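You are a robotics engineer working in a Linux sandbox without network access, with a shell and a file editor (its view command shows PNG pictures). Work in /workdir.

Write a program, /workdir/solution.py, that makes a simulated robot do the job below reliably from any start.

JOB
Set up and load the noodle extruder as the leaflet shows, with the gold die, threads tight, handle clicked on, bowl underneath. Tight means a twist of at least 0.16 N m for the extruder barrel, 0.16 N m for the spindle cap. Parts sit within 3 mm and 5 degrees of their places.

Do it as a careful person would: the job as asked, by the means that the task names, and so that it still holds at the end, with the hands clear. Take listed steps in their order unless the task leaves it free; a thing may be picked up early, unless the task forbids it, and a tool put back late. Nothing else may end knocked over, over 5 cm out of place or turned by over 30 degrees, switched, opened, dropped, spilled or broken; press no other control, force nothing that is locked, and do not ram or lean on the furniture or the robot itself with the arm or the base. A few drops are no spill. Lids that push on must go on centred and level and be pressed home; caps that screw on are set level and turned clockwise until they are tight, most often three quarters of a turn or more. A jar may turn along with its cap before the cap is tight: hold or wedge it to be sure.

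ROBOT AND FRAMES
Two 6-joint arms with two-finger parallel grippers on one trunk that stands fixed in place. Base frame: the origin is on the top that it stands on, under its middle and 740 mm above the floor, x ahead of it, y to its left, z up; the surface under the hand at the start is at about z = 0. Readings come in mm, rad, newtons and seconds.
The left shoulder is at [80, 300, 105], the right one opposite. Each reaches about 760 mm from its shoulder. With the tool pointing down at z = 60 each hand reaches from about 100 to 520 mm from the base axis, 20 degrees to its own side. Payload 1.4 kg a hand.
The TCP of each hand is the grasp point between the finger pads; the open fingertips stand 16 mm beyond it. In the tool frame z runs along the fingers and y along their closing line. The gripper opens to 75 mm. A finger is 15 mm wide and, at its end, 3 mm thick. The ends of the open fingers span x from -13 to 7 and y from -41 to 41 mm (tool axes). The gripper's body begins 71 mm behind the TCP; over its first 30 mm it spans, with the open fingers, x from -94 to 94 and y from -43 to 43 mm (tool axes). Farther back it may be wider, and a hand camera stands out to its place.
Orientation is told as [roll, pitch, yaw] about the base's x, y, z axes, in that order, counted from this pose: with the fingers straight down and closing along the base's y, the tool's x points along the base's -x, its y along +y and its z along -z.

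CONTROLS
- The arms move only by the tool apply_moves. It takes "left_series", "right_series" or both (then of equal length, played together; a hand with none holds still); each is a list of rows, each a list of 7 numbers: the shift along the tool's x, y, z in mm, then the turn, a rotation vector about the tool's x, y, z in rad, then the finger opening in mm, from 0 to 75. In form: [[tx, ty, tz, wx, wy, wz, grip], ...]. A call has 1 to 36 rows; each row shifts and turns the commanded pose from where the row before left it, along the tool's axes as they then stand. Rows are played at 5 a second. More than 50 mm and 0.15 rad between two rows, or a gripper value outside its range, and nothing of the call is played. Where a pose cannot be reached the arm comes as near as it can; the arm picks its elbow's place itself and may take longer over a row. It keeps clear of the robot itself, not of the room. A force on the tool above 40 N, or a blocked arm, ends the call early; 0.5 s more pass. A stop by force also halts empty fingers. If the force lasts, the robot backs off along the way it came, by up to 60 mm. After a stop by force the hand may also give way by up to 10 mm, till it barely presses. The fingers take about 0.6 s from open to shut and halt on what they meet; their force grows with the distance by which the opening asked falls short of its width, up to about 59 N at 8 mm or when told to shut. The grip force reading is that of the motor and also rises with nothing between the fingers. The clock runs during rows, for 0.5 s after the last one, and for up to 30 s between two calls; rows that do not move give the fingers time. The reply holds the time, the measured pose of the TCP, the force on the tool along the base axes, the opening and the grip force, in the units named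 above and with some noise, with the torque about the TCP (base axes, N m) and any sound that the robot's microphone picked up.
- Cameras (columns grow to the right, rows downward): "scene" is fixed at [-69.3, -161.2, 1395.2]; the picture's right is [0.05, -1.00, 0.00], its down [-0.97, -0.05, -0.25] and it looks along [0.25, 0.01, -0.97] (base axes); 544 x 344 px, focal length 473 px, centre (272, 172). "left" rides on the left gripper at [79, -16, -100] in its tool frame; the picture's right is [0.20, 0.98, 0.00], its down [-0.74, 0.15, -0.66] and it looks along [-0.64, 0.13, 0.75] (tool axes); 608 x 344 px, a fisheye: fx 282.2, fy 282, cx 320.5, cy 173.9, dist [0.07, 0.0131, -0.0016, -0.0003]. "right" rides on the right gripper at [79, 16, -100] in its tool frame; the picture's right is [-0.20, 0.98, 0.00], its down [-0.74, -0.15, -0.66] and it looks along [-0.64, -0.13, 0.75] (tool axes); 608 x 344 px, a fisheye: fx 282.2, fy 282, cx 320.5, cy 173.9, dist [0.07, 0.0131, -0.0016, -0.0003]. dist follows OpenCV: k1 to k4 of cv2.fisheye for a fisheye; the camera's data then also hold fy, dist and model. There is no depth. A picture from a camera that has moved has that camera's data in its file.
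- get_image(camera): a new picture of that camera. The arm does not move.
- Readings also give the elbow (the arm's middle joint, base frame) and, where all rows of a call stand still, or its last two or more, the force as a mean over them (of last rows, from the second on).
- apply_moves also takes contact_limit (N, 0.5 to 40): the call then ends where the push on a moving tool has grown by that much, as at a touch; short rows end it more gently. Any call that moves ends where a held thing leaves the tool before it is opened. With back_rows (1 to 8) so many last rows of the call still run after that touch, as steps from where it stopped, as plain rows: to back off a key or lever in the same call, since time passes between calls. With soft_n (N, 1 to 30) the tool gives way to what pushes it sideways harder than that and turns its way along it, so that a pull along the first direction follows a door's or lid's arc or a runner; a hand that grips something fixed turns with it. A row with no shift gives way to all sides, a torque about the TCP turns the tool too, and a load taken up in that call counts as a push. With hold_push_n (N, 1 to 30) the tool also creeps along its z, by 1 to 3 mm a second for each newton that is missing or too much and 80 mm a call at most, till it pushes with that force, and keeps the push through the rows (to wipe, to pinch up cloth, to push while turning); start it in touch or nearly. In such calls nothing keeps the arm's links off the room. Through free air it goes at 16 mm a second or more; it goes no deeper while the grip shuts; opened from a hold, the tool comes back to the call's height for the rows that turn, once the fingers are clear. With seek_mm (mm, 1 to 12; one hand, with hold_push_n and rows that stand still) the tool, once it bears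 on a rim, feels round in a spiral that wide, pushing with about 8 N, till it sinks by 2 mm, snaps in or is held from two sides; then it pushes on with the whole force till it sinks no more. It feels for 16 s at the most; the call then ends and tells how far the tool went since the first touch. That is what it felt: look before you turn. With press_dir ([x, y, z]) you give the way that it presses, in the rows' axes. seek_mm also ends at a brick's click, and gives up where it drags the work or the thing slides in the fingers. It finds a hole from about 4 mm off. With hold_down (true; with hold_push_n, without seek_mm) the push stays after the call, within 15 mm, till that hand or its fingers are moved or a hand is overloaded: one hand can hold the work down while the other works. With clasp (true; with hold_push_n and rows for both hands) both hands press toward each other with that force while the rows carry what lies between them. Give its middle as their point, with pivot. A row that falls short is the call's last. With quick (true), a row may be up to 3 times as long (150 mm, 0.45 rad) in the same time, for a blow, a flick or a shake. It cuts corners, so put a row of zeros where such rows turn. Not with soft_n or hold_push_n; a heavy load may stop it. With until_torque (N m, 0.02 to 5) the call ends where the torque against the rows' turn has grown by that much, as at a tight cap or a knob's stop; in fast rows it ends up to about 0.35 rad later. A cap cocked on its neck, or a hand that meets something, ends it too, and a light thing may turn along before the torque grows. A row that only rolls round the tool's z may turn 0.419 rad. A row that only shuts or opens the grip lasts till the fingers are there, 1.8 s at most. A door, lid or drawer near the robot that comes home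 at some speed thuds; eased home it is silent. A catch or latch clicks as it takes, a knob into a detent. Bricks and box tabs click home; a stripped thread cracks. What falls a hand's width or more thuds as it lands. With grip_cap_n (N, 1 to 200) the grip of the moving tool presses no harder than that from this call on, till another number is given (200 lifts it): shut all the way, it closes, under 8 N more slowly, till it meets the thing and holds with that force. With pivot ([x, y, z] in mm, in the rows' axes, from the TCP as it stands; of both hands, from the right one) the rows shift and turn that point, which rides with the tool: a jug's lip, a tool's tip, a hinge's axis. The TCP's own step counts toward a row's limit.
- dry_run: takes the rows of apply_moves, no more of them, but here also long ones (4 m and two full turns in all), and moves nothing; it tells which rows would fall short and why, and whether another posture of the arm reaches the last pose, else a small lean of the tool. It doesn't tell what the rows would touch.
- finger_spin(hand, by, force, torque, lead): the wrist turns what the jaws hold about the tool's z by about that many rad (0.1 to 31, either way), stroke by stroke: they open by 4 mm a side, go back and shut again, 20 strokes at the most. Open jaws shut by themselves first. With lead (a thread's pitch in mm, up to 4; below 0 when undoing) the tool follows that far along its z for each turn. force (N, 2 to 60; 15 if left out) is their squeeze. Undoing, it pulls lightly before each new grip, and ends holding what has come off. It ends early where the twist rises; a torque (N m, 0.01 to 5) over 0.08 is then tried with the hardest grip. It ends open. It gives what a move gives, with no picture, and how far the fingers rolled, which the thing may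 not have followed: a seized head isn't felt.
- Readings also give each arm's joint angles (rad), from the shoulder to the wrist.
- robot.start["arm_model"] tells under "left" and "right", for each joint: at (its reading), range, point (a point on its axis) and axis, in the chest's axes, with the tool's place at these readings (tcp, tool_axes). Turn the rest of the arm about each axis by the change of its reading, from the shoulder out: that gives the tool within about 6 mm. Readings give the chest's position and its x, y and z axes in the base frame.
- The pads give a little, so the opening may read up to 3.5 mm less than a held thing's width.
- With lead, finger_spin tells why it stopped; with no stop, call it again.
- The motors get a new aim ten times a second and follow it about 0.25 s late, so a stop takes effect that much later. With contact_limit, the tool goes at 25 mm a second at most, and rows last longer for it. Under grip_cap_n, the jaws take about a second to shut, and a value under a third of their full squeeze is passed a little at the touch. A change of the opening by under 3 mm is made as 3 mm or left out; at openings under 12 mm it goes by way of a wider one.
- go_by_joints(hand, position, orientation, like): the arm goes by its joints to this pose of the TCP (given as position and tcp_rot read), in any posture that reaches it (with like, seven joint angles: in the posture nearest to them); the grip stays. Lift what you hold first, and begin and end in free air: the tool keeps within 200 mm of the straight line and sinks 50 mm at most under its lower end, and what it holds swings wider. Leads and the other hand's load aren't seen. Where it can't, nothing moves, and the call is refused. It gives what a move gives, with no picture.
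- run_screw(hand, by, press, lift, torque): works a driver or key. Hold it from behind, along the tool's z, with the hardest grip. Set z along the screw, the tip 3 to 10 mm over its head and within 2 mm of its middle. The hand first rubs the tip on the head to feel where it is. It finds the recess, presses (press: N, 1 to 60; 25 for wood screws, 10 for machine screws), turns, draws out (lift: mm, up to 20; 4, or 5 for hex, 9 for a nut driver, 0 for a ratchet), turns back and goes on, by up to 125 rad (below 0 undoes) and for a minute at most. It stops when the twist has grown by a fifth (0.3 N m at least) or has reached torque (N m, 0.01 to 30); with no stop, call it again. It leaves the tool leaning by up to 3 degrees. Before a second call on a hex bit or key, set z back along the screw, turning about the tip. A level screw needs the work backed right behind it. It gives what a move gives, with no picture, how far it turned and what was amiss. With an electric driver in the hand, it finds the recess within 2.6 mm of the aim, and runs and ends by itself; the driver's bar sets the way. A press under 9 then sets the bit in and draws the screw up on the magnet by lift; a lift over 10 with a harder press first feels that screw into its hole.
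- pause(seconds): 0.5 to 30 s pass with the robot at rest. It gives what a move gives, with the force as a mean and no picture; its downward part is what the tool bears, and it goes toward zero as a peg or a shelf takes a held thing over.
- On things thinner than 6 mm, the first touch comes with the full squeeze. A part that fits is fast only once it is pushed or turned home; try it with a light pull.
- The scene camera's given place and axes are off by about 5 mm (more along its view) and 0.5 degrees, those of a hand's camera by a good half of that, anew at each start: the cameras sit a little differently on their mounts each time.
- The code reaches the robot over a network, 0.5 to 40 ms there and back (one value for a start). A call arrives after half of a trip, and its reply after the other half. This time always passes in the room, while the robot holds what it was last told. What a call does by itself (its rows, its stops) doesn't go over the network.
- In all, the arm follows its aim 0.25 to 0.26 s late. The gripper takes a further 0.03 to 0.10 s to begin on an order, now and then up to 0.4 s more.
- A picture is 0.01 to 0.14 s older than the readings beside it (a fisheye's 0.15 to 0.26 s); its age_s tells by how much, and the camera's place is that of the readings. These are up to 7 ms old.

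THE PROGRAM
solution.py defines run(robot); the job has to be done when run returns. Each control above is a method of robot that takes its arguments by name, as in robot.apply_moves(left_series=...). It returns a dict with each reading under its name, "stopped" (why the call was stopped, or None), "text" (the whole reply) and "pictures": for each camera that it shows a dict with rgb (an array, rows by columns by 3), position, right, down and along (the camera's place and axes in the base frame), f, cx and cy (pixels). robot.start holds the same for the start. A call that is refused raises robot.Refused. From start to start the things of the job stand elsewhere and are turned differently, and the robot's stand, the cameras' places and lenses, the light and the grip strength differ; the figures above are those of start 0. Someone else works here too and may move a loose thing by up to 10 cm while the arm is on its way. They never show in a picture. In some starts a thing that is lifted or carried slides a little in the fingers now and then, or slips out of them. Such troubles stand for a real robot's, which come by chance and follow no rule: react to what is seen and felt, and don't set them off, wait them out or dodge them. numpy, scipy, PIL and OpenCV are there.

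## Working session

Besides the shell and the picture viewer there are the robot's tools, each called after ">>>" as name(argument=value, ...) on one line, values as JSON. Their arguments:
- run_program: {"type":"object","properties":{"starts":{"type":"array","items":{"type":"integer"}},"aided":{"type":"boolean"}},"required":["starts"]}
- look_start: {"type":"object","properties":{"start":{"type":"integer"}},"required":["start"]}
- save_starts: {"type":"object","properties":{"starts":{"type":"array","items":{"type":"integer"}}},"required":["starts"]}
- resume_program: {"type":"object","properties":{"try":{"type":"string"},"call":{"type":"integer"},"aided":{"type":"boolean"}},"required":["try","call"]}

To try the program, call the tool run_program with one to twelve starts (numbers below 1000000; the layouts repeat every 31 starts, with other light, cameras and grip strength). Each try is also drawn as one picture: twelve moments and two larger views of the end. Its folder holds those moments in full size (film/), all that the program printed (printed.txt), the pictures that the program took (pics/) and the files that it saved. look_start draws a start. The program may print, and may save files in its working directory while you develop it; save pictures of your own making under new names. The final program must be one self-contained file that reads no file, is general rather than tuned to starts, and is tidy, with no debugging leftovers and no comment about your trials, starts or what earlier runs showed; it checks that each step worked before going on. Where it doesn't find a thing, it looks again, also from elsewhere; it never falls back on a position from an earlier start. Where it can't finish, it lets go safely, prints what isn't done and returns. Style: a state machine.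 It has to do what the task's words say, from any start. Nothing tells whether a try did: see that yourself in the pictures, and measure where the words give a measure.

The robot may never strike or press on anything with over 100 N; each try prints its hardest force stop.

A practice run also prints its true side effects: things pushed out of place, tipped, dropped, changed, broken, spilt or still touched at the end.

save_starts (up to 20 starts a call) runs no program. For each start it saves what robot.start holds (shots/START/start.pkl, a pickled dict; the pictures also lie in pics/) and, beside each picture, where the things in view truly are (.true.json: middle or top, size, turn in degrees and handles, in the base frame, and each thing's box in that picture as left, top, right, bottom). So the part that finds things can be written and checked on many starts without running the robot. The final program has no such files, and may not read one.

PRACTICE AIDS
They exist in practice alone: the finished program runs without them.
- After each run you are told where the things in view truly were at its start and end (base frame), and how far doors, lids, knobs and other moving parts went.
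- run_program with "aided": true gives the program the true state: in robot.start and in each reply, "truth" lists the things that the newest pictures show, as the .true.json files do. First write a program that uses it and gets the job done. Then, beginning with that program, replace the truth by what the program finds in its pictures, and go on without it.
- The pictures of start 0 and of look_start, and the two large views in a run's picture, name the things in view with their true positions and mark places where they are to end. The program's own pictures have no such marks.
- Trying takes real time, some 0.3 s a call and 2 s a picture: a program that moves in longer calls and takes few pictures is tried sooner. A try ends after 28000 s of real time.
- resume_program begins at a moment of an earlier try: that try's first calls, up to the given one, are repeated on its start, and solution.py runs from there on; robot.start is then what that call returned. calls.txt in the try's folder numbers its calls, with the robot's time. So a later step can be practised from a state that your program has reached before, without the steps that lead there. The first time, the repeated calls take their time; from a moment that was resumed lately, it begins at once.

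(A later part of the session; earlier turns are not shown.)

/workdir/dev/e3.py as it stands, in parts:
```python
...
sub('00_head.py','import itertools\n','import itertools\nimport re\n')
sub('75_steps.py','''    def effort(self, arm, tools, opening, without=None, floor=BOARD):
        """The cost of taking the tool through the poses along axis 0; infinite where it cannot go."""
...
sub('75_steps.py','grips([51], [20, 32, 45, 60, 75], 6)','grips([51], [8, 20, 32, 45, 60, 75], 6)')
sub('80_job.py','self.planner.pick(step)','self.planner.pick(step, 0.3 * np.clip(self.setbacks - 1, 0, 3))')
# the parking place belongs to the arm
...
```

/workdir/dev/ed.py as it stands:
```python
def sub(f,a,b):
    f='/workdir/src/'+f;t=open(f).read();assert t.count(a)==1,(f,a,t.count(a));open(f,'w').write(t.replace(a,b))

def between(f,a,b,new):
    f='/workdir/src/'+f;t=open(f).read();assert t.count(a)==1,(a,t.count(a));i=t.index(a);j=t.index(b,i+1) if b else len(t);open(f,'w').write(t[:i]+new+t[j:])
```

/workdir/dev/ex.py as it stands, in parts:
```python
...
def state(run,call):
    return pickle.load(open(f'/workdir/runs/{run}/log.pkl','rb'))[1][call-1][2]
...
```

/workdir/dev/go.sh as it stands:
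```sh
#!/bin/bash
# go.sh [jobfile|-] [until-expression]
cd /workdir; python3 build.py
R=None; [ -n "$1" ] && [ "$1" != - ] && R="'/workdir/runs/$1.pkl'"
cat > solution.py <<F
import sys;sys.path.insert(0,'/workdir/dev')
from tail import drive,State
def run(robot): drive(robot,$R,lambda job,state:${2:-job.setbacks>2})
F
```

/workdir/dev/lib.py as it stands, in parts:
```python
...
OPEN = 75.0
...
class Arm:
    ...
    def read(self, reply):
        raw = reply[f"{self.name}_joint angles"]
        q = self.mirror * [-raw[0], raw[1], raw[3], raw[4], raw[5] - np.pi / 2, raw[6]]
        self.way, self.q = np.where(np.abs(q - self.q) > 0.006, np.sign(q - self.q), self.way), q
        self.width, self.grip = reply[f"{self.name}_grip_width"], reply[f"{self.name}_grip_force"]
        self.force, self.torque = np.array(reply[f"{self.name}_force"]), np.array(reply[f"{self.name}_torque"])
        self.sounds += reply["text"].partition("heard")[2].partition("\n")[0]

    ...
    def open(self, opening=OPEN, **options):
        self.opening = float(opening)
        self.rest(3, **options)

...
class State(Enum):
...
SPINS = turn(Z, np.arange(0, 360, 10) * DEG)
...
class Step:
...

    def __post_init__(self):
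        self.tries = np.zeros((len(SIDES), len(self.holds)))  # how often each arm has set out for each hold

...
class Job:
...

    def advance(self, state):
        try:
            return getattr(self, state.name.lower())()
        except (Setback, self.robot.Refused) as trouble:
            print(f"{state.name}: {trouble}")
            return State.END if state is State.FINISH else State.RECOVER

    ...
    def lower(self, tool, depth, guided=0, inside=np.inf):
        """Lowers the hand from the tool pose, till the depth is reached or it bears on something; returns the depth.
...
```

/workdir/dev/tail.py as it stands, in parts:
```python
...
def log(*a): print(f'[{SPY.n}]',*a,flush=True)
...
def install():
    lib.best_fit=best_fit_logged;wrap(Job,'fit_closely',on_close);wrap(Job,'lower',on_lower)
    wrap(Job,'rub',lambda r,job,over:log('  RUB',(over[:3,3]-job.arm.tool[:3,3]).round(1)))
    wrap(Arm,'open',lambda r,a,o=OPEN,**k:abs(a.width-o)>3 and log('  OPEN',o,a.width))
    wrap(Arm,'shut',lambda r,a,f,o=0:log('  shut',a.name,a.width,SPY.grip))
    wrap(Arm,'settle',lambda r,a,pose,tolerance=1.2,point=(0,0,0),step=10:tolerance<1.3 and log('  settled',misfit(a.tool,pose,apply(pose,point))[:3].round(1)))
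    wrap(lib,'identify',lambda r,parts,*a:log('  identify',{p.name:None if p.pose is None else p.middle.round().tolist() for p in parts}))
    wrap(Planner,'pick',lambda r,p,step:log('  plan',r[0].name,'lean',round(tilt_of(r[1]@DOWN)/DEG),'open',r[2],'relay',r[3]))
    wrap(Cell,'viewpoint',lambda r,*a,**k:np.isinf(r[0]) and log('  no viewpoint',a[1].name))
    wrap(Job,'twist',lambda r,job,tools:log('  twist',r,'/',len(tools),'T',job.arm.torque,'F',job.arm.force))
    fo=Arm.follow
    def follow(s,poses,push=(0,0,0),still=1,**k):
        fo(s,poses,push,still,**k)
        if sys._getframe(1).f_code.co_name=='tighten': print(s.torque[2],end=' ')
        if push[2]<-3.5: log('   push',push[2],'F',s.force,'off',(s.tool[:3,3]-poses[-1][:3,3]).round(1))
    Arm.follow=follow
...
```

```bash
cd /workdir; cat src/00_head.py src/50_parts.py; cat build.py; ls runs/061_start221 runs/061_start222; cat runs/061_start221/printed.txt | head -40; cat runs/061_start222/printed.txt | head -40
```

```text
"""Sets up and loads the noodle extruder in the order of its leaflet.

The hand cameras survey the table, which also calibrates the arms. Parts are
found and measured by fitting edge models to the pictures. A state machine then
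takes each part through finding, picking, placing, fastening and checking.

Lengths are in mm, angles in rad, forces in N. A pose is a 4 x 4 matrix; most
functions also take whole stacks of them.
"""
import itertools
import re
from contextlib import suppress
from copy import copy
from dataclasses import dataclass, field, replace
from enum import Enum, auto
from functools import cached_property
from operator import itemgetter

import cv2
import numpy as np
from scipy import ndimage, sparse
from scipy.sparse.csgraph import connected_components
from scipy.spatial import ConvexHull
from scipy.spatial.distance import cdist
from scipy.spatial.transform import Rotation

DEG = np.pi / 180
X, Y, Z = np.eye(3)
first = itemgetter(0)


class Setback(Exception):
    """A move or a check did not come out as planned."""
# --------------------------------------------------------------------- parts

@dataclass(eq=False)
class Part:
    """A thing's shapes in its own frame (z up when assembled), and where it is believed to be.

    A part that is mounted on another becomes one of its shapes.
    """
    name: str
    shapes: list
    colours: tuple
    centre: float         # height of the middle of its bulk
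    radius: float         # of its bulk
    rests: tuple          # tilts (degrees) at which it may lie about
    falls: tuple = ()     # further tilts at which it may end up
    mass: float = 0.0     # kg
    round: bool = True
    soft: bool = False
    padding: float = 0.0  # air that its shapes take in, where its extent is unsure
    marks: list = field(default_factory=list)  # colours, height and radius of further patches to spot it by
    pose: np.ndarray = None

    @property
    def middle(self):
        return apply(self.pose, self.centre * Z)

    @property
    def corners(self):
        return apply(self.pose, np.vstack([shape.corners for shape in self.shapes]))

    def at(self, pose):
        return replace(self, pose=pose)

    def distance(self, points):
        local = apply(inverse(self.pose), points)
        return np.min([shape.distance(local) for shape in self.shapes], 0)

    def overlaps(self, other):
        gap = min(other.distance(self.middle) - 0.6 * self.radius, other.distance(self.corners).min() + 12)
        return (gap < -other.padding
                or other.round and norm(self.middle - other.middle) < 0.8 * (self.radius + other.radius))

    def hides(self, eye, points):
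        back = inverse(self.pose)
        eye, points = apply(back, eye), apply(back, points)
        return np.any([shape.hides(eye, points) for shape in self.shapes], 0)

    def edges(self, eye, step):
        """Points and directions along the edges that can be seen from the eye."""
        own_eye = apply(inverse(self.pose), eye)
        points, along = map(np.vstack, zip(*(shape.edges(own_eye, step) for shape in self.shapes)))
        seen = ~np.any([shape.hides(own_eye, points) for shape in self.shapes], 0)
        return apply(self.pose, points[seen]), along[seen] @ self.pose[:3, :3].T


def make_parts():
    die = [(0, 0), (21.2, 0), (21.8, 0.8), (21.8, 21.8), (20.8, 21.8), (20.8, 1.6), (0, 1.6)]
    stand = [Box([-80, -65, 0], [80, 55, 7.3], drawn=False), Box([-90, -75, 7.3], [90, 64.5, 15]),
             Lathe([(5.4, 15), (5.4, 76)], at=(70, 0, 0)), Lathe([(5.4, 15), (5.4, 76)], at=(-70, 0, 0)),
             Box([-80, -34, 76], [80, 34, 81.3]),
             Lathe([(26.3, 81.3), (26.3, 93), (22.9, 93), (22.9, 81.3), (17.8, 81.3)], (1, 2, 4))]
    barrel = [Lathe([(27.6, 15), (27.6, 0), (30, 0), (30, 15), (22.6, 15)], (1, 2, 3)),
              Lathe([(25, 15), (25, 78), (22.6, 78), (22.6, 15)], (1, 2))]
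    cap = [Lathe([(0, 24.5), (25.9, 24.5), (25.9, 0), (28.7, 0), (28.7, 29.6), (0, 29.6)], (2, 3, 4)),
           Lathe([(10, 29.6), (10, 39.5), (0, 39.5)], (1,)),
           Lathe([(5.3, 39.5), (5.3, 81.5), (3.7, 81.5), (3.7, 91.8), (0, 91.8)], (3,))]
    dough = [Lathe([(0, 0), (16, 0), (19, 3.5), (19, 58.5), (16, 62), (0, 62)], (1, 4))]
    piston = [Lathe([(0, 0), (21, 0), (22, 1), (22, 9.3), (0, 9.3)], (2, 3)),
              Lathe([(7.6, 9.3), (7.6, 23.6), (0, 23.6)], (1,))]
    handle = [Lathe([(0, 0.3), (11.7, 0.3), (11.7, 21.4), (0, 21.4)], (1, 2)),
              Bar([8, -6.8, 4.8], [54.6, 6.8, 19.4], 4), Bar([-54.6, -6.8, 4.8], [-8, 6.8, 19.4], 4)]
    bowl = [Lathe([(0, 0), (26.4, 0), (30.1, 5), (35.1, 10), (41.5, 16), (45, 22), (46.5, 28.5), (48.7, 35),
                   (49.5, 37.3), (47.1, 36.8), (37, 17), (0, 6)], (1, 8, 9))]
    metal, gold = ("steel", "white"), ("gold", "pale gold")
    return {part.name: part for part in (
        Part("stand", stand, ("brown",), 10, 60, (0,), round=False),
        Part("bowl", bowl, ("white",), 24, 36, (0, 13), (), 0.12),
        Part("handle", handle, ("red",), 12, 11, (0,), (90,), 0.03, round=False),
        Part("gold die", [Lathe(die, (2, 3, 5))], gold, 11, 17, (0, 15), (90,), 0.05),
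        Part("slotted die", [Lathe(die, (2, 3))], metal, 11, 17, (0, 15)),
        Part("barrel", barrel, metal, 39, 25, (95,), (0, 180), 0.15),
        Part("dough", dough, ("dough",), 31, 19, (0, 90), (), 0.08, soft=True),
        Part("piston", piston, ("white",), 7, 16, (0, 15), (90, 135), 0.02),
        Part("cap", cap, metal, 14, 22, (75, 92, 108), (0,), 0.15, marks=[(gold, 35, 9)]))}


def fixture(name, shapes, pose=np.eye(4), padding=0):
    """A thing that is only in the way."""
    return Part(name, shapes, (), 0, 0, (), padding=padding, pose=pose)
import glob,sys
parts=[open(f).read().strip('\n') for f in sorted(glob.glob('/workdir/src/[0-9]*.py'))]
text='\n\n\n'.join(parts)+'\n'
open('/workdir/dev/lib.py','w').write(text)
if len(sys.argv)>1: open('/workdir/solution.py','w').write(text)
runs/061_start221:
calls.txt
film
film.png
pics
printed.txt
solution.py

runs/061_start222:
calls.txt
film
film.png
pics
printed.txt
solution.py
PICK: the handle is not where it was
PICK: no grasp takes the handle to its place
PICK: no grasp takes the handle to its place
PICK: no grasp takes the handle to its place
PICK: no grasp takes the handle to its place
PICK: no grasp takes the handle to its place
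PICK: no grasp takes the handle to its place
PICK: no grasp takes the handle to its place
PICK: no grasp takes the handle to its place
PICK: no grasp takes the handle to its place
PICK: no grasp takes the handle to its place
PICK: no grasp takes the handle to its place
not done: handle
not done: bowl
CARRY: stopped in row 10 (left hand): the held thing left the tool; the commanded pose is now the measured one
CARRY: stopped in row 15 (right hand): the held thing left the tool; the commanded pose is now the measured one
PICK: the right hand is held back
PICK: the dough cannot be made out in the fingers
PICK: stopped in row 2 (left hand): the force on the tool passed its limit at 45 N (the readings are from after the stop); the commanded pose is now the measured one
PICK: stopped in row 2 (left hand): the force on the tool passed its limit at 44 N (the readings are from after the stop); the commanded pose is now the measured one
PICK: stopped in row 2 (left hand): the force on the tool passed its limit at 46 N (the readings are from after the stop); the commanded pose is now the measured one
PICK: stopped in row 2 (left hand): the force on the tool passed its limit at 45 N (the readings are from after the stop); the commanded pose is now the measured one
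PICK: the right hand is held back
CARRY: the bowl sits otherwise in the fingers
CHECK: the bowl does not sit right
PICK: no free way for the left arm
PICK: no free way for the left arm
PICK: no free way for the left arm
PICK: no free way for the left arm
PICK: no free way for the left arm
```

```bash
cd /workdir/dev; cat ed.py; python3 - <<'E'
import re
p='/workdir/dev/tail.py';s=open(p).read()
s=s.replace("""lambda r,p,step:log('  plan',r[0].name,""","""lambda r,p,step:log('  plan None') if r is None else log('  plan',r[0].name,""")
open(p,'w').write(s)
E
cd /workdir; cat src/55_vision.py
```

```text
def sub(f,a,b):
    f='/workdir/src/'+f;t=open(f).read();assert t.count(a)==1,(f,a,t.count(a));open(f,'w').write(t.replace(a,b))

def between(f,a,b,new):
    f='/workdir/src/'+f;t=open(f).read();assert t.count(a)==1,(a,t.count(a));i=t.index(a);j=t.index(b,i+1) if b else len(t);open(f,'w').write(t[:i]+new+t[j:])
# ---------------------------------------------------- finding and measuring

# Mean and spread of the tints, taken against that of the table in the same camera.
COLOURS = {"table": ((-0.01, 0, -0.1), (0.03, 0.03, 0.4)), "mat": ((-0.12, 0.32, -0.35), (0.08, 0.1, 0.4)),
           "wood": ((0.21, -0.22, -0.05), (0.04, 0.05, 0.25)), "shaded wood": ((0.3, -0.38, -0.5), (0.06, 0.09, 0.3)),
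           "brown": ((0.37, -0.16, -0.55), (0.08, 0.07, 0.35)), "gold": ((0.42, -0.8, -0.95), (0.12, 0.25, 0.4)),
           "pale gold": ((0.29, -0.53, -0.55), (0.05, 0.07, 0.35)),
           "dough": ((0.16, -0.13, -0.15), (0.03, 0.04, 0.25)), "white": ((0.09, 0.04, 0.05), (0.025, 0.03, 0.2)),
           "steel": ((0.1, 0.01, -0.5), (0.04, 0.06, 0.5)), "red": ((0.8, -0.08, -0.7), (0.2, 0.12, 0.4))}
WORKSPACE = np.array([[0, -620], [530, 720]])
TABLE = np.array([[-20, -650], [680, 760]])  # as far as a part may roll
BOARD = 8.0
TRUNK = fixture("trunk", [Lathe([(0, 0), (65, 0), (65, 10), (20, 10), (20, 300)])] + [
    shape for y in (-300, 300) for shape in (Box([20, y - 105, 0], [105, y + 105, 10]),
                                             Lathe([(0, 0), (50, 0), (50, 150), (0, 150)], at=(60, y, 0)))])


def learn_table_tint(model, views):
    ground = np.mgrid[150:450:10, 0:600:10, 0:1].reshape(3, -1).T * [1, model.side, 1]
    tints = np.vstack([v.sample(v.tint, ground[v.shows(ground)]) for v in views if v.model is model])
    model.table_tint = np.median(tints[(tints[:, 0] < -0.01) & (np.abs(tints[:, 1] + 0.05) < 0.15)], 0)


def colour_share(view, points, colours):
    """How likely the picture has one of the colours at each point."""
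    tint = view.sample(view.tint, points) - view.model.table_tint
    odds = {name: (1 + norm((tint - mean) / spread) ** 2 / 6) ** -4.5 / np.prod(spread) ** 0.7
            for name, (mean, spread) in COLOURS.items()}
    return sum(odds[name] for name in colours) / sum(odds.values())


def visible_edges(view, part, blockers, spacing):
    """Edge points of the part that the view shows, their pixels and their normals in the picture."""
    points, along = part.edges(view.eye, spacing * norm(part.middle - view.eye) / view.focal[0])
    seen = np.flatnonzero(view.shows(points, blockers))
    seen = seen[np.unique(view.project(points[seen]) // (0.6 * spacing) @ [1, 1000], return_index=True)[1]]
    points, pixels = points[seen], view.project(points[seen])
    return points, pixels, unit(view.project(points + 0.1 * along[seen]) - pixels) @ [[0, 1], [-1, 0]]


def nearest_edges(view, pixels, normals, reach):
    """How far along each normal the likeliest edge lies, and how clear it is (0 to 1)."""
    steps = np.arange(-int(2 * reach) - 3, int(2 * reach) + 4) / 2
    beside = np.array([-1.5, 0, 1.5])[:, None] * (normals @ [[0, 1], [-1, 0]])[:, None, None]
    grid = pixels[:, None, None] + steps[:, None, None] * normals[:, None, None] + beside
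    colour = cv2.remap(view.lab, grid.astype(np.float32).reshape(len(pixels), -1, 2), None, cv2.INTER_CUBIC,
                       borderMode=cv2.BORDER_REPLICATE).reshape(len(pixels), len(steps), 3, 3)
    slope = norm((colour[:, 2:] - colour[:, :-2]).mean(2))
    crossing = norm(colour[:, 2:-2, 0] - colour[:, 2:-2, 2]) / 3
    before, here, after, steps = slope[:, :-2], slope[:, 1:-1], slope[:, 2:], steps[2:-2]
    clear = np.maximum(here - crossing, 0) * ((here >= before) & (here > after))
    best = np.arange(len(pixels)), (clear / (clear + 4) * np.exp(-0.5 * (steps / (0.6 * reach)) ** 2)).argmax(1)
    fraction = 0.25 * (before - after)[best] / np.minimum((before - 2 * here + after)[best], -1e-6)
    return steps[best[1]] + np.clip(fraction, -0.25, 0.25), clear[best] ** 2 / (clear[best] ** 2 + 6)


def misfit(pose, prior, point):
    """The shift of the point and the turn that lead from the prior to the pose."""
    change = pose @ inverse(prior)
    return np.r_[apply(change, point) - point, rotvec(change)]


def fit_edges(parts, spreads, views, slacks, reaches, blockers=()):
    """Moves the parts, and the views within their slack, till their edges match the pictures.

    A spread is (mm, degrees), for all axes or each; a slack is in mm. Returns for each part the share
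    of its edge points that found an edge, and the number of these points.
    """
    starts = [part.pose for part in parts] + [view.tool for view in views]
    pivots = [part.middle for part in parts] + [view.eye for view in views]
    spreads = list(spreads) + [(slack + 1e-3, slack / 4 + 1e-3) for slack in slacks]
    prior = np.ravel([(mm * np.ones(3), degrees * DEG * np.ones(3)) for mm, degrees in spreads]) ** -2.0
    poses = list(starts)
    for reach in reaches:
        normal = np.diag(prior)
        gradient = -prior * np.concatenate([misfit(*each) for each in zip(poses, starts, pivots)])
        centres = [apply(pose @ inverse(start), pivot) for pose, start, pivot in zip(poses, starts, pivots)]
        hits, counts = np.zeros(len(parts)), np.zeros(len(parts))
        for (i, part), (j, view) in itertools.product(enumerate(parts), enumerate(views, len(parts))):
            others = [other for other in parts if other is not part] + list(blockers)
            points, pixels, normals = visible_edges(view, part, others, 3 if reach < 4 else 4)
            if len(points) < 4:
                continue
            offset, clear = nearest_edges(view, pixels, normals, reach)
            rate = np.stack([((view.project(points + 0.1 * axis) - pixels) * normals).sum(1) * 10
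                             for axis in np.eye(3)], 1)
            slope = np.c_[rate, np.cross(points - centres[i], rate), -rate, -np.cross(points - centres[j], rate)]
            weight = clear / (1 + (offset / (0.3 * reach)) ** 2) / max(1, reach / 2) ** 2
            index = np.r_[6 * i:6 * i + 6, 6 * j:6 * j + 6]
            normal[np.ix_(index, index)] += slope.T @ (slope * weight[:, None])
            gradient[index] += slope.T @ (weight * offset)
            hits[i] += (clear * np.exp(-(offset / 1.1) ** 2)).sum()
            counts[i] += len(points)
        steps = np.linalg.solve(normal, gradient).reshape(-1, 6)
        poses = [shift(step[:3]) @ about(centre, spin(step[3:])) @ pose
                 for step, centre, pose in zip(steps, centres, poses)]
        for part, pose in zip(parts, poses):
            part.pose = pose
        for view, pose in zip(views, poses[len(parts):]):
            view.place(pose)
    return hits / (counts + 10), counts


def best_fit(options, spreads, views, slacks, blockers):
    """Fits each list of parts; returns supports and parts of the one whose last part fits best, and moves the views."""
    tries = []
    for parts in options:
        own = [copy(view) for view in views]
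        tries.append((fit_edges(parts, spreads, own, slacks, (10, 8, 6, 5, 4, 3, 2, 2), blockers)[0], parts, own))
    supports, parts, moved = max(tries, key=lambda each: each[0][-1])
    for view, other in zip(views, moved):
        view.place(other.tool)
    return supports, parts


def best_views(views, point, count, blockers=()):
    """The nearest views that show the surroundings of the point."""
    around = point + np.vstack([np.eye(3), -np.eye(3)]) * 15
    worth = np.array([view.shows(around, blockers).mean() / norm(point - view.eye) for view in views])
    return [views[i] for i in np.argsort(-worth)[:count] if worth[i] > max(0.3 * worth.max(), 5e-4)]


def resting_poses(part, tilts, headings=18):
    """Ways for the part to lie on a level top at z = 0, with its middle over the origin."""
    poses = []
    for tilt in tilts:
        lying = turn(Y, tilt * DEG) @ shift(-part.centre * Z)
        lying = shift(-part.at(lying).corners[:, 2].min() * Z) @ lying
        count = headings + 6 if not part.round else 1 if tilt % 180 == 0 else 6 if tilt < 30 else headings
        poses.extend(turn(Z, np.arange(count) * 2 * np.pi / count) @ lying)
    return np.array(poses)


def ground_grid(region, step):
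    x, y = (np.arange(low, high, step) for low, high in region.T)
    return np.stack(np.meshgrid(x, y, [0.0], indexing="ij"), -1)[:, :, 0]


def colour_votes(views, masks, points, colours):
    """For each point, the weight of the views that show one of the colours there, and that of all."""
    share, seen = np.zeros((2,) + points.shape[:-1])
    for view, mask in zip(views, masks):
        weight = view.sample(mask, points) * (300 / norm(points - view.eye)) ** 2
        share[weight > 0] += weight[weight > 0] * colour_share(view, points[weight > 0], colours)
        seen += weight
    return share, seen


def coloured_spots(part, views, masks, region, blockers):
    """Free places where the views agree on a patch of the colour and size of one on the part."""
    ground, spots = ground_grid(region, 7), []
    free = np.all([other.distance(ground + 18 * Z) > 10 - other.padding for other in blockers], 0)
    for colours, centre, radius in [(part.colours, part.centre, part.radius)] + part.marks:
        heights = apply(resting_poses(part, part.rests), centre * Z[None])[:, 0, 2]
        contrast = np.zeros(ground.shape[:2])
        for height in {round(h / 12) * 12 for h in heights}:
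            share, seen = colour_votes(views, masks, ground + (height + BOARD / 2) * Z, colours)
            inner, outer = (ndimage.gaussian_filter(share, s * radius / 7)
                            / (ndimage.gaussian_filter(seen, s * radius / 7) + 0.3) for s in (0.5, 1.6))
            contrast = np.maximum(contrast, free * (inner - 0.8 * outer))
        peaks = (contrast == ndimage.maximum_filter(contrast, 5)) & (contrast > max(0.04, 0.15 * contrast.max()))
        spots.extend(ground[peaks][np.argsort(-contrast[peaks])[:5]])
    return spots


def line_up(part, pose, views, stride, blur):
    """Shifts the pose to where its edges line up best with the pictures; returns a score too."""
    span = np.arange(-4, 5) * stride
    offsets = np.array(list(itertools.product(span, span, (-BOARD / 2, BOARD / 2) if blur < 3 else (0,))))
    score, total = np.zeros(len(offsets)), 5
    for view in views:
        points, _, normals = visible_edges(view, part.at(pose), (), 7)
        score += (view.sample(view.grain(blur), points + offsets[:, None]) @ (normals @ [1, -1j]) ** 2).real
        total += len(points)
    return score.max() / total, shift(offsets[score.argmax()]) @ pose


def rough_poses(part, spot, views, breadth):
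    """The likeliest ways for the part to rest near the spot, with their scores."""
    extent = min(120, max(norm(shape.corners - part.centre * Z).max() for shape in part.shapes))
    coarse = []
    for tilt in part.rests:
        tried = [line_up(part, pose, views, extent / 8, 3 if extent < 45 else 5)
                 for pose in shift(spot + BOARD / 2 * Z) @ resting_poses(part, [tilt], 9 + 9 * breadth)]
        coarse += sorted(tried, key=first)[-breadth * max(2, 6 // len(part.rests)):]
    return [max((line_up(part, about(part.at(pose).middle, turn(Z, angle * DEG)) @ pose, views, 1 + extent / 40, 2)
                 for angle in (-7, -3.5, 0, 3.5, 7)), key=first) for _, pose in coarse]


def colour_match(part, views):
    inside = apply(part.pose, part.centre * Z + part.radius * 0.6 * np.vstack([np.eye(3), -np.eye(3)]) * [1, 1, 0.3])
    shares = np.concatenate([colour_share(view, inside[view.shows(inside)], part.colours) for view in views])
    return shares.sum() / (len(shares) + 1)


def search(part, views, masks, region, blockers, breadth):
    """Fitted guesses at the part's pose within the region, as (merit, part), the best first."""
    guesses, found = [], []
    for spot in coloured_spots(part, views, masks, region, blockers):
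        near = best_views(views, spot + 25 * Z, 3 + breadth, blockers)
        guesses += [(score * (0.25 + colour_match(part.at(pose), near)), part.at(pose))
                    for score, pose in rough_poses(part, spot, near, breadth)
                    if near and not any(map(part.at(pose).overlaps, blockers))]
    for _, guess in sorted(guesses, key=first, reverse=True)[:8 * breadth]:
        near = [copy(view) for view in best_views(views, guess.middle, 6, blockers)]
        if near:
            support = fit_edges([guess], [(8, 12)], near, [1.0] * len(near), (8, 6, 5, 4, 3, 2.5, 2, 2), blockers)[0][0]
            found.append((support * min(1, 0.4 + 1.5 * colour_match(guess, near)), guess))
    return sorted(found, key=first, reverse=True)


def identify(parts, views, region, blockers):
    """Finds the parts in the views, no two at one place; returns those that were not found.

    A second pass is broader and less strict, and also allows for parts that have toppled.
    """
    missing, blockers = list(parts), [*blockers, TRUNK]
    for least, breadth in ((0.52, 1), (0.4, 3)):
        masks = [view.past(blockers) for view in views if missing]
        guesses = [(merit, part, guess) for part in missing for merit, guess in search(
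            replace(part, rests=part.rests + (breadth > 1) * part.falls), views, masks, region, blockers, breadth)]
        for merit, part, guess in sorted(guesses, key=first, reverse=True):
            if part in missing and merit > least and not any(map(guess.overlaps, blockers)):
                part.pose = guess.pose
                missing.remove(part)
                blockers.append(part)
    return missing


def find_leaflet(points, random):
    """The slab under the slanted sheet of feature points behind the parts, if there is one."""
    points = points[((points > [300, -600, 40]) & (points < [750, 600, 400])).all(1)]
    if len(points) < 30:
        return []
    a, b, c = points[random.integers(len(points), size=(3, 200))]
    normals = unit(np.cross(b - a, c - a))
    inliers = (np.abs(((points[:, None] - a) * normals).sum(-1)) < 3) & (norm(normals) > 0.5)
    sheet = points[inliers[:, inliers.sum(0).argmax()]]
    normal = np.linalg.svd(sheet - sheet.mean(0), full_matrices=False)[2][2]
    normal = normal * -np.sign(normal[0])
    pose = shift(sheet.mean(0))
    pose[:3, :3] = np.c_[unit(np.cross(Z, normal)), unit(np.cross(normal, np.cross(Z, normal))), normal]
    low, high = np.percentile(apply(inverse(pose), sheet), (0.5, 99.5), axis=0)
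    return [fixture("leaflet", [Box([low[0] - 30, low[1] - 100, -170], [high[0] + 30, high[1] + 30, 2])], pose, 25)]


def bare_spots(views, height):
    """Points of the table (at z = 0) with nothing but table or mat around them."""
    ground = ground_grid(np.array([[70, -390], [500, 660]]), 10)
    share, seen = colour_votes(views, [view.free for view in views], ground + height * Z, ("table", "mat"))
    bare = ndimage.gaussian_filter(share, 1) > 0.5 * ndimage.gaussian_filter(seen, 1) + 0.1
    return ground[ndimage.distance_transform_edt(np.pad(bare, 1))[1:-1, 1:-1] > 5.5]
```

```bash
cd /workdir/dev; python3 - <<'E'
from ed import *
sub('80_job.py','''    def advance(self, state):
        try:
            return getattr(self, state.name.lower())()
        except (Setback, self.robot.Refused) as trouble:
''','''    def advance(self, state):
        """Runs the state. A refused call, or a computation that fails on poor data, is a setback too."""
        try:
            return getattr(self, state.name.lower())()
        except (Setback, self.robot.Refused, ValueError) as trouble:
''')
between('75_steps.py','''    name: str
    holds''','''    def __post_init__''','''    name: str
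    holds: np.ndarray
    width: float           # between the fingers that hold it
    force: float           # of the grip
    entry: float           # height at which it meets the assembly,
    release: float         # at which it is let go,
    seat: float            # and at which it is home
    lays: tuple = (0,)     # tilts at which it may be set down
    opening: float = OPEN  # with which it is approached
    closing: float = 0.0   # the opening asked for when it is gripped
    parting: float = OPEN  # the opening that lets go of it
    give: float = 0.0      # mm by which each newton of grip squashes it
    play: float = 2.2      # how far off the axis it may end
    fastening: State = State.CHECK
    working: np.ndarray = None  # tool poses for screwing or pressing it
    sideways: bool = False      # whether it goes in from the side, under the stand's plate
    aside: bool = False         # whether it is only to be moved out of the way for now
    twins: np.ndarray = field(default_factory=SPINS.copy)        # turns that leave its shape as it is
    tipping: np.ndarray = field(default_factory=np.eye(4).copy)  # what shutting the fingers does to the hold
    cant: np.ndarray = field(default_factory=np.eye(4).copy)     # its pose when let go, from the one it falls into

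''')
E
cd /workdir; python3 build.py; awk 'length>120' dev/lib.py; python3 -m pyflakes dev/lib.py 2>&1 | head; dev/go.sh - 'job.setbacks>8'; cat solution.py; nproc
```

```text
python3.13: No module named pyflakes
import sys;sys.path.insert(0,'/workdir/dev')
from tail import drive,State
def run(robot): drive(robot,None,lambda job,state:job.setbacks>8)
2
```

>>> run_program(starts=[221,222,318,319,320,321,322,323], aided=true)

```text
start 221: the program ran to its end; ended at 1598 s after 783 calls; force stops 0; side effects: none; picture: runs/062_start221/film.png
truly, at the start (base frame, mm): noodle extruder stand middle [256.0, -61.0, 47.0], turned -94.0 degrees; round hole die middle [378.0, 277.0, 19.0], turned 139.0 degrees; buckwheat dough roll middle [360.0, -256.0, 39.0], turned 158.0 degrees; extruder piston middle [285.0, -269.0, 20.0], turned 178.0 degrees; blue noodle bowl middle [295.0, -447.0, 26.0], turned -90.0 degrees; extruder barrel middle [445.0, 91.0, 28.0], turned -2.0 degrees; spindle cap middle [232.0, 59.0, 21.0], turned -84.0 degrees; spindle handle middle [300.0, -351.0, 19.0], turned -90.0 degrees; extruder parts board middle [314.0, 273.0, 4.0], turned -93.0 degrees; dough board middle [300.0, -345.0, 4.0], turned -90.0 degrees; slotted die middle [310.0, 402.0, 19.0], turned -93.0 degrees; noodle extruder leaflet middle [573.0, -67.0, 133.0], turned -90.0 degrees; purple towel middle [641.0, -490.0, 23.0], its own corners [[645.0, -409.0, 3.0], [530.0, -507.0, 9.0], [741.0, -549.0, 3.0], [609.0, -416.0, 48.0]], 27% lying open
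truly, at the end (base frame, mm): noodle extruder stand middle [256.0, -61.0, 47.0], turned -94.0 degrees; blue noodle bowl middle [262.0, -62.0, 35.0], turned 10.0 degrees; extruder barrel middle [261.0, -62.0, 120.0], turned -35.0 degrees; spindle cap middle [261.0, -62.0, 193.0], turned -90.0 degrees; spindle handle middle [261.0, -62.0, 239.0], turned -73.0 degrees; slotted die middle [310.0, 402.0, 19.0], turned -93.0 degrees; dough board middle [300.0, -345.0, 4.0], turned -90.0 degrees; extruder parts board middle [314.0, 273.0, 4.0], turned -93.0 degrees; purple towel middle [641.0, -490.0, 23.0], its own corners [[645.0, -409.0, 3.0], [530.0, -507.0, 9.0], [741.0, -549.0, 3.0], [609.0, -416.0, 48.0]], 27% lying open; noodle extruder leaflet middle [573.0, -67.0, 133.0], turned -90.0 degrees

start 222: the program ran to its end; ended at 1829 s after 862 calls; force stops 0; side effects: none; picture: runs/062_start222/film.png
truly, at the start (base frame, mm): noodle extruder stand middle [262.0, 205.0, 47.0], turned -115.0 degrees; round hole die middle [403.0, 571.0, 16.0], turned -71.0 degrees; buckwheat dough roll middle [178.0, -42.0, 19.0], turned 90.0 degrees; extruder piston middle [342.0, 39.0, 20.0], turned 93.0 degrees; blue noodle bowl middle [382.0, -252.0, 23.0], turned -94.0 degrees; extruder barrel middle [142.0, 499.0, 28.0], turned -57.0 degrees; spindle cap middle [334.0, 411.0, 37.0], turned -48.0 degrees; spindle handle middle [300.0, -101.0, 19.0], turned -90.0 degrees; noodle extruder leaflet middle [584.0, 213.0, 133.0], turned -94.0 degrees; dough board middle [300.0, -95.0, 4.0], turned -90.0 degrees; extruder parts board middle [327.0, 530.0, 4.0], turned -81.0 degrees; purple towel middle [641.0, -240.0, 23.0], its own corners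 [[645.0, -159.0, 3.0], [530.0, -257.0, 9.0], [741.0, -299.0, 3.0], [609.0, -166.0, 48.0]], 27% lying open; slotted die middle [297.0, 654.0, 19.0], turned -81.0 degrees
truly, at the end (base frame, mm): noodle extruder stand middle [263.0, 204.0, 47.0], turned -115.0 degrees; blue noodle bowl middle [268.0, 201.0, 35.0], turned 55.0 degrees; extruder barrel middle [267.0, 202.0, 120.0], turned -148.0 degrees; spindle cap middle [267.0, 202.0, 193.0], turned 169.0 degrees; spindle handle middle [267.0, 202.0, 239.0], turned -115.0 degrees; extruder parts board middle [327.0, 530.0, 4.0], turned -81.0 degrees; dough board middle [300.0, -95.0, 4.0], turned -90.0 degrees; noodle extruder leaflet middle [584.0, 213.0, 133.0], turned -94.0 degrees; slotted die middle [297.0, 654.0, 19.0], turned -81.0 degrees; purple towel middle [641.0, -240.0, 23.0], its own corners [[645.0, -159.0, 3.0], [530.0, -257.0, 9.0], [741.0, -299.0, 3.0], [609.0, -166.0, 48.0]], 27% lying open

start 318: the program ran to its end; ended at 1589 s after 762 calls; force stops 0; side effects: none; picture: runs/062_start318/film.png
truly, at the start (base frame, mm): noodle extruder stand middle [290.0, 105.0, 47.0], turned -90.0 degrees; round hole die middle [451.0, 366.0, 11.0], turned -154.0 degrees; buckwheat dough roll middle [303.0, -130.0, 39.0], turned 60.0 degrees; extruder piston middle [240.0, -49.0, 17.0], turned -159.0 degrees; blue noodle bowl middle [414.0, -314.0, 24.0], turned 4.0 degrees; extruder barrel middle [374.0, 251.0, 28.0], turned -110.0 degrees; spindle cap middle [165.0, 537.0, 24.0], turned 169.0 degrees; spindle handle middle [329.0, -209.0, 19.0], turned -86.0 degrees; dough board middle [329.0, -203.0, 4.0], turned -86.0 degrees; extruder parts board middle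 [280.0, 430.0, 4.0], turned -85.0 degrees; noodle extruder leaflet middle [561.0, 99.0, 133.0], turned -85.0 degrees; purple towel middle [641.0, -340.0, 23.0], its own corners [[645.0, -259.0, 3.0], [530.0, -357.0, 9.0], [741.0, -399.0, 3.0], [609.0, -266.0, 48.0]], 27% lying open; slotted die middle [259.0, 557.0, 19.0], turned -85.0 degrees
truly, at the end (base frame, mm): noodle extruder stand middle [290.0, 105.0, 47.0], turned -90.0 degrees; blue noodle bowl middle [294.0, 106.0, 35.0], turned 20.0 degrees; extruder barrel middle [295.0, 105.0, 120.0], turned -161.0 degrees; spindle cap middle [295.0, 105.0, 193.0], turned -12.0 degrees; spindle handle middle [295.0, 105.0, 239.0], turned -50.0 degrees; extruder parts board middle [280.0, 430.0, 4.0], turned -85.0 degrees; dough board middle [329.0, -203.0, 4.0], turned -86.0 degrees; slotted die middle [259.0, 557.0, 19.0], turned -85.0 degrees; noodle extruder leaflet middle [561.0, 99.0, 133.0], turned -85.0 degrees; purple towel middle [641.0, -340.0, 23.0], its own corners [[645.0, -259.0, 3.0], [530.0, -357.0, 9.0], [741.0, -399.0, 3.0], [609.0, -266.0, 48.0]], 27% lying open
truly, parts that move: noodle press thickness dial turns from 0 (shut) to 100 (open) degrees: 0 at the start, 0 to 0 on the way, 0 at the end

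start 319: the program ran to its end; ended at 1999 s after 967 calls; force stops 0; side effects: none; picture: runs/062_start319/film.png
truly, at the start (base frame, mm): noodle extruder stand middle [258.0, 1.0, 47.0], turned -89.0 degrees; round hole die middle [396.0, 242.0, 11.0], turned 119.0 degrees; buckwheat dough roll middle [322.0, -133.0, 39.0], turned 144.0 degrees; extruder piston middle [102.0, -142.0, 12.0], turned -116.0 degrees; blue noodle bowl middle [295.0, -397.0, 26.0], turned -90.0 degrees; extruder barrel middle [169.0, 311.0, 28.0], turned -78.0 degrees; spindle cap middle [347.0, 378.0, 29.0], turned -98.0 degrees; spindle handle middle [300.0, -301.0, 19.0], turned -90.0 degrees; dough board middle [300.0, -295.0, 4.0], turned -90.0 degrees; extruder parts board middle [281.0, 319.0, 4.0], turned -74.0 degrees; slotted die middle [236.0, 439.0, 19.0], turned -74.0 degrees; purple towel middle [641.0, -440.0, 23.0], its own corners [[645.0, -359.0, 3.0], [530.0, -457.0, 9.0], [741.0, -499.0, 3.0], [609.0, -366.0, 48.0]], 27% lying open; noodle extruder leaflet middle [562.0, 32.0, 133.0], turned -85.0 degrees
truly, at the end (base frame, mm): noodle extruder stand middle [258.0, 1.0, 47.0], turned -89.0 degrees; blue noodle bowl middle [263.0, 0.0, 35.0], turned 31.0 degrees; extruder barrel middle [263.0, 1.0, 120.0], turned 102.0 degrees; spindle cap middle [263.0, 1.0, 193.0], turned 34.0 degrees; spindle handle middle [263.0, 1.0, 239.0], turned -68.0 degrees; extruder parts board middle [281.0, 319.0, 4.0], turned -74.0 degrees; dough board middle [300.0, -295.0, 4.0], turned -90.0 degrees; slotted die middle [236.0, 439.0, 19.0], turned -74.0 degrees; purple towel middle [641.0, -440.0, 23.0], its own corners [[645.0, -359.0, 3.0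], [530.0, -457.0, 9.0], [741.0, -499.0, 3.0], [609.0, -366.0, 48.0]], 27% lying open; noodle extruder leaflet middle [562.0, 32.0, 133.0], turned -85.0 degrees

start 320: the program ran to its end; ended at 1695 s after 792 calls; force stops 0; side effects: none; picture: runs/062_start320/film.png
truly, at the start (base frame, mm): noodle extruder stand middle [297.0, 209.0, 47.0], turned -77.0 degrees; round hole die middle [372.0, 571.0, 18.0], turned -31.0 degrees; buckwheat dough roll middle [214.0, 88.0, 19.0], turned -96.0 degrees; extruder piston middle [271.0, -20.0, 20.0], turned 4.0 degrees; blue noodle bowl middle [311.0, -196.0, 26.0], turned -93.0 degrees; extruder barrel middle [123.0, 456.0, 28.0], turned 35.0 degrees; spindle cap middle [372.0, 450.0, 29.0], turned -165.0 degrees; spindle handle middle [322.0, -101.0, 19.0], turned -93.0 degrees; noodle extruder leaflet middle [589.0, 229.0, 133.0], turned -91.0 degrees; dough board middle [322.0, -95.0, 4.0], turned -93.0 degrees; purple towel middle [641.0, -240.0, 23.0], its own corners [[645.0, -159.0, 3.0], [530.0, -257.0, 9.0], [741.0, -299.0, 3.0], [609.0, -166.0, 48.0]], 27% lying open; extruder parts board middle [300.0, 542.0, 4.0], turned -94.0 degrees; slotted die middle [298.0, 671.0, 19.0], turned -94.0 degrees
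truly, at the end (base frame, mm): noodle extruder stand middle [296.0, 208.0, 47.0], turned -78.0 degrees; blue noodle bowl middle [300.0, 211.0, 35.0], turned -12.0 degrees; extruder barrel middle [301.0, 209.0, 120.0], turned -169.0 degrees; spindle cap middle [301.0, 209.0, 193.0], turned -164.0 degrees; spindle handle middle [301.0, 209.0, 239.0], turned -79.0 degrees; extruder parts board middle [299.0, 542.0, 4.0], turned -94.0 degrees; dough board middle [322.0, -95.0, 4.0], turned -93.0 degrees; noodle extruder leaflet middle [589.0, 229.0, 133.0], turned -91.0 degrees; slotted die middle [298.0, 671.0, 19.0], turned -94.0 degrees; purple towel middle [641.0, -240.0, 23.0], its own corners [[645.0, -159.0, 3.0], [530.0, -257.0, 9.0], [741.0, -299.0, 3.0], [609.0, -166.0, 48.0]], 27% lying open
truly, parts that move: noodle press thickness dial turns from 0 (shut) to 100 (open) degrees: 0 at the start, 0 to 0 on the way, 0 at the end

start 321: the program ran to its end; ended at 2036 s after 1037 calls; force stops 0; side effects: none; picture: runs/062_start321/film.png
truly, at the start (base frame, mm): noodle extruder stand middle [207.0, 73.0, 47.0], turned -97.0 degrees; round hole die middle [186.0, 388.0, 17.0], turned 56.0 degrees; buckwheat dough roll middle [128.0, -131.0, 19.0], turned -92.0 degrees; extruder piston middle [293.0, -167.0, 20.0], turned 97.0 degrees; blue noodle bowl middle [245.0, -347.0, 26.0], turned -90.0 degrees; extruder barrel middle [313.0, 393.0, 36.0], turned -79.0 degrees; spindle cap middle [390.0, 114.0, 21.0], turned 120.0 degrees; spindle handle middle [250.0, -251.0, 19.0], turned -90.0 degrees; dough board middle [250.0, -245.0, 4.0], turned -90.0 degrees; extruder parts board middle [256.0, 370.0, 4.0], turned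 -97.0 degrees; purple towel middle [591.0, -390.0, 23.0], its own corners [[595.0, -309.0, 3.0], [480.0, -407.0, 9.0], [691.0, -449.0, 3.0], [559.0, -316.0, 48.0]], 27% lying open; slotted die middle [262.0, 498.0, 19.0], turned -97.0 degrees; noodle extruder leaflet middle [515.0, 35.0, 133.0], turned -103.0 degrees
truly, at the end (base frame, mm): noodle extruder stand middle [209.0, 74.0, 47.0], turned -97.0 degrees; blue noodle bowl middle [215.0, 74.0, 35.0], turned -11.0 degrees; extruder barrel middle [214.0, 73.0, 120.0], turned 83.0 degrees; spindle cap middle [214.0, 73.0, 193.0], turned 171.0 degrees; spindle handle middle [214.0, 73.0, 239.0], turned -57.0 degrees; extruder parts board middle [256.0, 370.0, 4.0], turned -97.0 degrees; slotted die middle [262.0, 498.0, 19.0], turned -97.0 degrees; dough board middle [250.0, -245.0, 4.0], turned -90.0 degrees; purple towel middle [591.0, -390.0, 23.0], its own corners [[595.0, -309.0, 3.0], [480.0, -407.0, 9.0], [691.0, -449.0, 3.0], [559.0, -316.0, 48.0]], 27% lying open; noodle extruder leaflet middle [515.0, 35.0, 133.0], turned -103.0 degrees

start 322: the program ran to its end; ended at 1756 s after 848 calls; force stops 0; side effects: none; picture: runs/062_start322/film.png
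truly, at the start (base frame, mm): noodle extruder stand middle [252.0, 29.0, 47.0], turned -94.0 degrees; round hole die middle [300.0, 204.0, 19.0], turned -18.0 degrees; buckwheat dough roll middle [355.0, -220.0, 39.0], turned 82.0 degrees; extruder piston middle [73.0, -112.0, 12.0], turned 137.0 degrees; blue noodle bowl middle [305.0, -381.0, 26.0], turned -88.0 degrees; extruder barrel middle [338.0, 373.0, 36.0], turned -5.0 degrees; spindle cap middle [450.0, 266.0, 21.0], turned 17.0 degrees; spindle handle middle [307.0, -285.0, 19.0], turned -88.0 degrees; extruder parts board middle [334.0, 326.0, 4.0], turned -92.0 degrees; dough board middle [306.0, -279.0, 4.0], turned -88.0 degrees; slotted die middle [328.0, 455.0, 19.0], turned -92.0 degrees; purple towel middle [641.0, -440.0, 23.0], its own corners [[645.0, -359.0, 3.0], [530.0, -457.0, 9.0], [741.0, -499.0, 3.0], [609.0, -366.0, 48.0]], 27% lying open; noodle extruder leaflet middle [583.0, -29.0, 133.0], turned -101.0 degrees
truly, at the end (base frame, mm): noodle extruder stand middle [252.0, 29.0, 47.0], turned -94.0 degrees; blue noodle bowl middle [259.0, 27.0, 35.0], turned 3.0 degrees; extruder barrel middle [257.0, 28.0, 120.0], turned 117.0 degrees; spindle cap middle [257.0, 28.0, 193.0], turned -94.0 degrees; spindle handle middle [257.0, 28.0, 239.0], turned 56.0 degrees; extruder parts board middle [334.0, 326.0, 4.0], turned -92.0 degrees; dough board middle [306.0, -279.0, 4.0], turned -88.0 degrees; purple towel middle [641.0, -440.0, 23.0], its own corners [[645.0, -359.0, 3.0], [530.0, -457.0, 9.0], [741.0, -499.0, 3.0], [609.0, -366.0, 48.0]], 27% lying open
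truly, parts that move: noodle press thickness dial turns from 0 (shut) to 100 (open) degrees: 0 at the start, 0 to 0 on the way, 0 at the end

start 323: the program ran to its end; ended at 1640 s after 782 calls; force stops 0; side effects: none; picture: runs/062_start323/film.png
truly, at the start (base frame, mm): noodle extruder stand middle [294.0, -93.0, 47.0], turned -77.0 degrees; round hole die middle [89.0, 128.0, 11.0], turned -21.0 degrees; buckwheat dough roll middle [355.0, -248.0, 39.0], turned 9.0 degrees; extruder piston middle [267.0, -258.0, 17.0], turned -118.0 degrees; blue noodle bowl middle [320.0, -491.0, 26.0], turned -94.0 degrees; extruder barrel middle [385.0, 110.0, 33.0], turned -30.0 degrees; spindle cap middle [292.0, 123.0, 29.0], turned -17.0 degrees; spindle handle middle [333.0, -396.0, 19.0], turned -94.0 degrees; slotted die middle [330.0, 338.0, 19.0], turned -96.0 degrees; extruder parts board middle [327.0, 210.0, 4.0], turned -96.0 degrees; dough board middle [333.0, -390.0, 4.0], turned -94.0 degrees; noodle extruder leaflet middle [585.0, -91.0, 133.0], turned -91.0 degrees; purple towel middle [641.0, -540.0, 23.0], its own corners [[645.0, -459.0, 3.0], [530.0, -557.0, 9.0], [741.0, -599.0, 3.0], [609.0, -466.0, 48.0]], 27% lying open
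truly, at the end (base frame, mm): noodle extruder stand middle [293.0, -93.0, 47.0], turned -77.0 degrees; blue noodle bowl middle [299.0, -91.0, 35.0], turned 33.0 degrees; extruder barrel middle [298.0, -92.0, 120.0], turned 165.0 degrees; spindle cap middle [298.0, -92.0, 193.0], turned -122.0 degrees; spindle handle middle [298.0, -92.0, 239.0], turned -77.0 degrees; slotted die middle [330.0, 339.0, 19.0], turned -96.0 degrees; dough board middle [333.0, -390.0, 4.0], turned -94.0 degrees; extruder parts board middle [327.0, 210.0, 4.0], turned -96.0 degrees; noodle extruder leaflet middle [585.0, -91.0, 133.0], turned -91.0 degrees; purple towel middle [641.0, -540.0, 23.0], its own corners [[645.0, -459.0, 3.0], [530.0, -557.0, 9.0], [741.0, -599.0, 3.0], [609.0, -466.0, 48.0]], 27% lying open
truly, parts that move: noodle press thickness dial turns from 0 (shut) to 100 (open) degrees: 0 at the start, 0 to 0 on the way, 0 at the end
```

```bash
cd /workdir; python3 build.py x; for s in 221 222 318 319 320 321 322 323; do echo "== $s"; grep -E "^[A-Z_]+: |Error|END|RUB|STOP|moved|REFUSED|relay True|plan None" runs/062_start$s/out.txt | grep -v "torque grew" | cut -c1-210; done
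```

```text
== 221
[236]   RUB [-1.   0.9  9.5]
[612]   plan right lean 14 open 55 relay True
[783] END [] t=1598 real=2439
== 222
[128]   TRUTH moved spindle cap [334.0, 411.0, 37.0] -> [337.0, 412.0, 37.0] -48.0 12.0
[224]   RUB [ 1.   0.6 11. ]
[672]   RUB [-0.1  1.  12.9]
CHECK: the bowl does not sit right
[862] END [] t=1829 real=2688
== 318
[169]   RUB [ 1.6 -0.8 12.7]
[518]   RUB [ 1.3  2.  12. ]
[762] END [] t=1589 real=2358
== 319
[255]   RUB [ 0.6  1.1 12.1]
[364]   STOP stopped in row 1 (right hand): the held thing left the tool; the commanded pose is now the measured one [0.01, -0.01, -0.01] [0.03, 0.02, -0.01]
[638]   plan right lean 3 open 55 relay True
PICK: the bowl is not where it was
CHECK: the bowl does not sit right
CHECK: the bowl does not sit right
[967] END [] t=1999 real=2950
== 320
PICK: the gold die is not where it was
[367]   STOP stopped in row 1 (left hand): the held thing left the tool; the commanded pose is now the measured one [-0.05, 0.06, -0.03] [0.02, -0.03, 0.03]
[706]   RUB [ 0.3 -0.9 15.4]
[792] END [] t=1695 real=2474
== 321
[182]   RUB [-0.2 -1.1 10.7]
SEAT: the gold die does not go in
[261]   RUB [-1.4  0.5 10.2]
SEAT: the gold die does not go in
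[337]   RUB [-0.4 -0.6 11.2]
SEAT: the gold die does not go in
[479]   RUB [-0.3 -1.1 12. ]
[771]   RUB [-0.1  1.  12.2]
[868]   plan right lean 3 open 55 relay True
[1037] END [] t=2036 real=3166
== 322
[170]   RUB [ 1.5 -0.5 12.4]
[464]   plan left lean 115 open 75.0 relay True
[640]   plan right lean 14 open 55 relay True
PICK: the handle is not where it was
[848] END [] t=1756 real=2601
== 323
[263]   RUB [3.7 0.1 9.7]
[538]   RUB [ 0.1  1.9 10.1]
[782] END [] t=1640 real=2506
```

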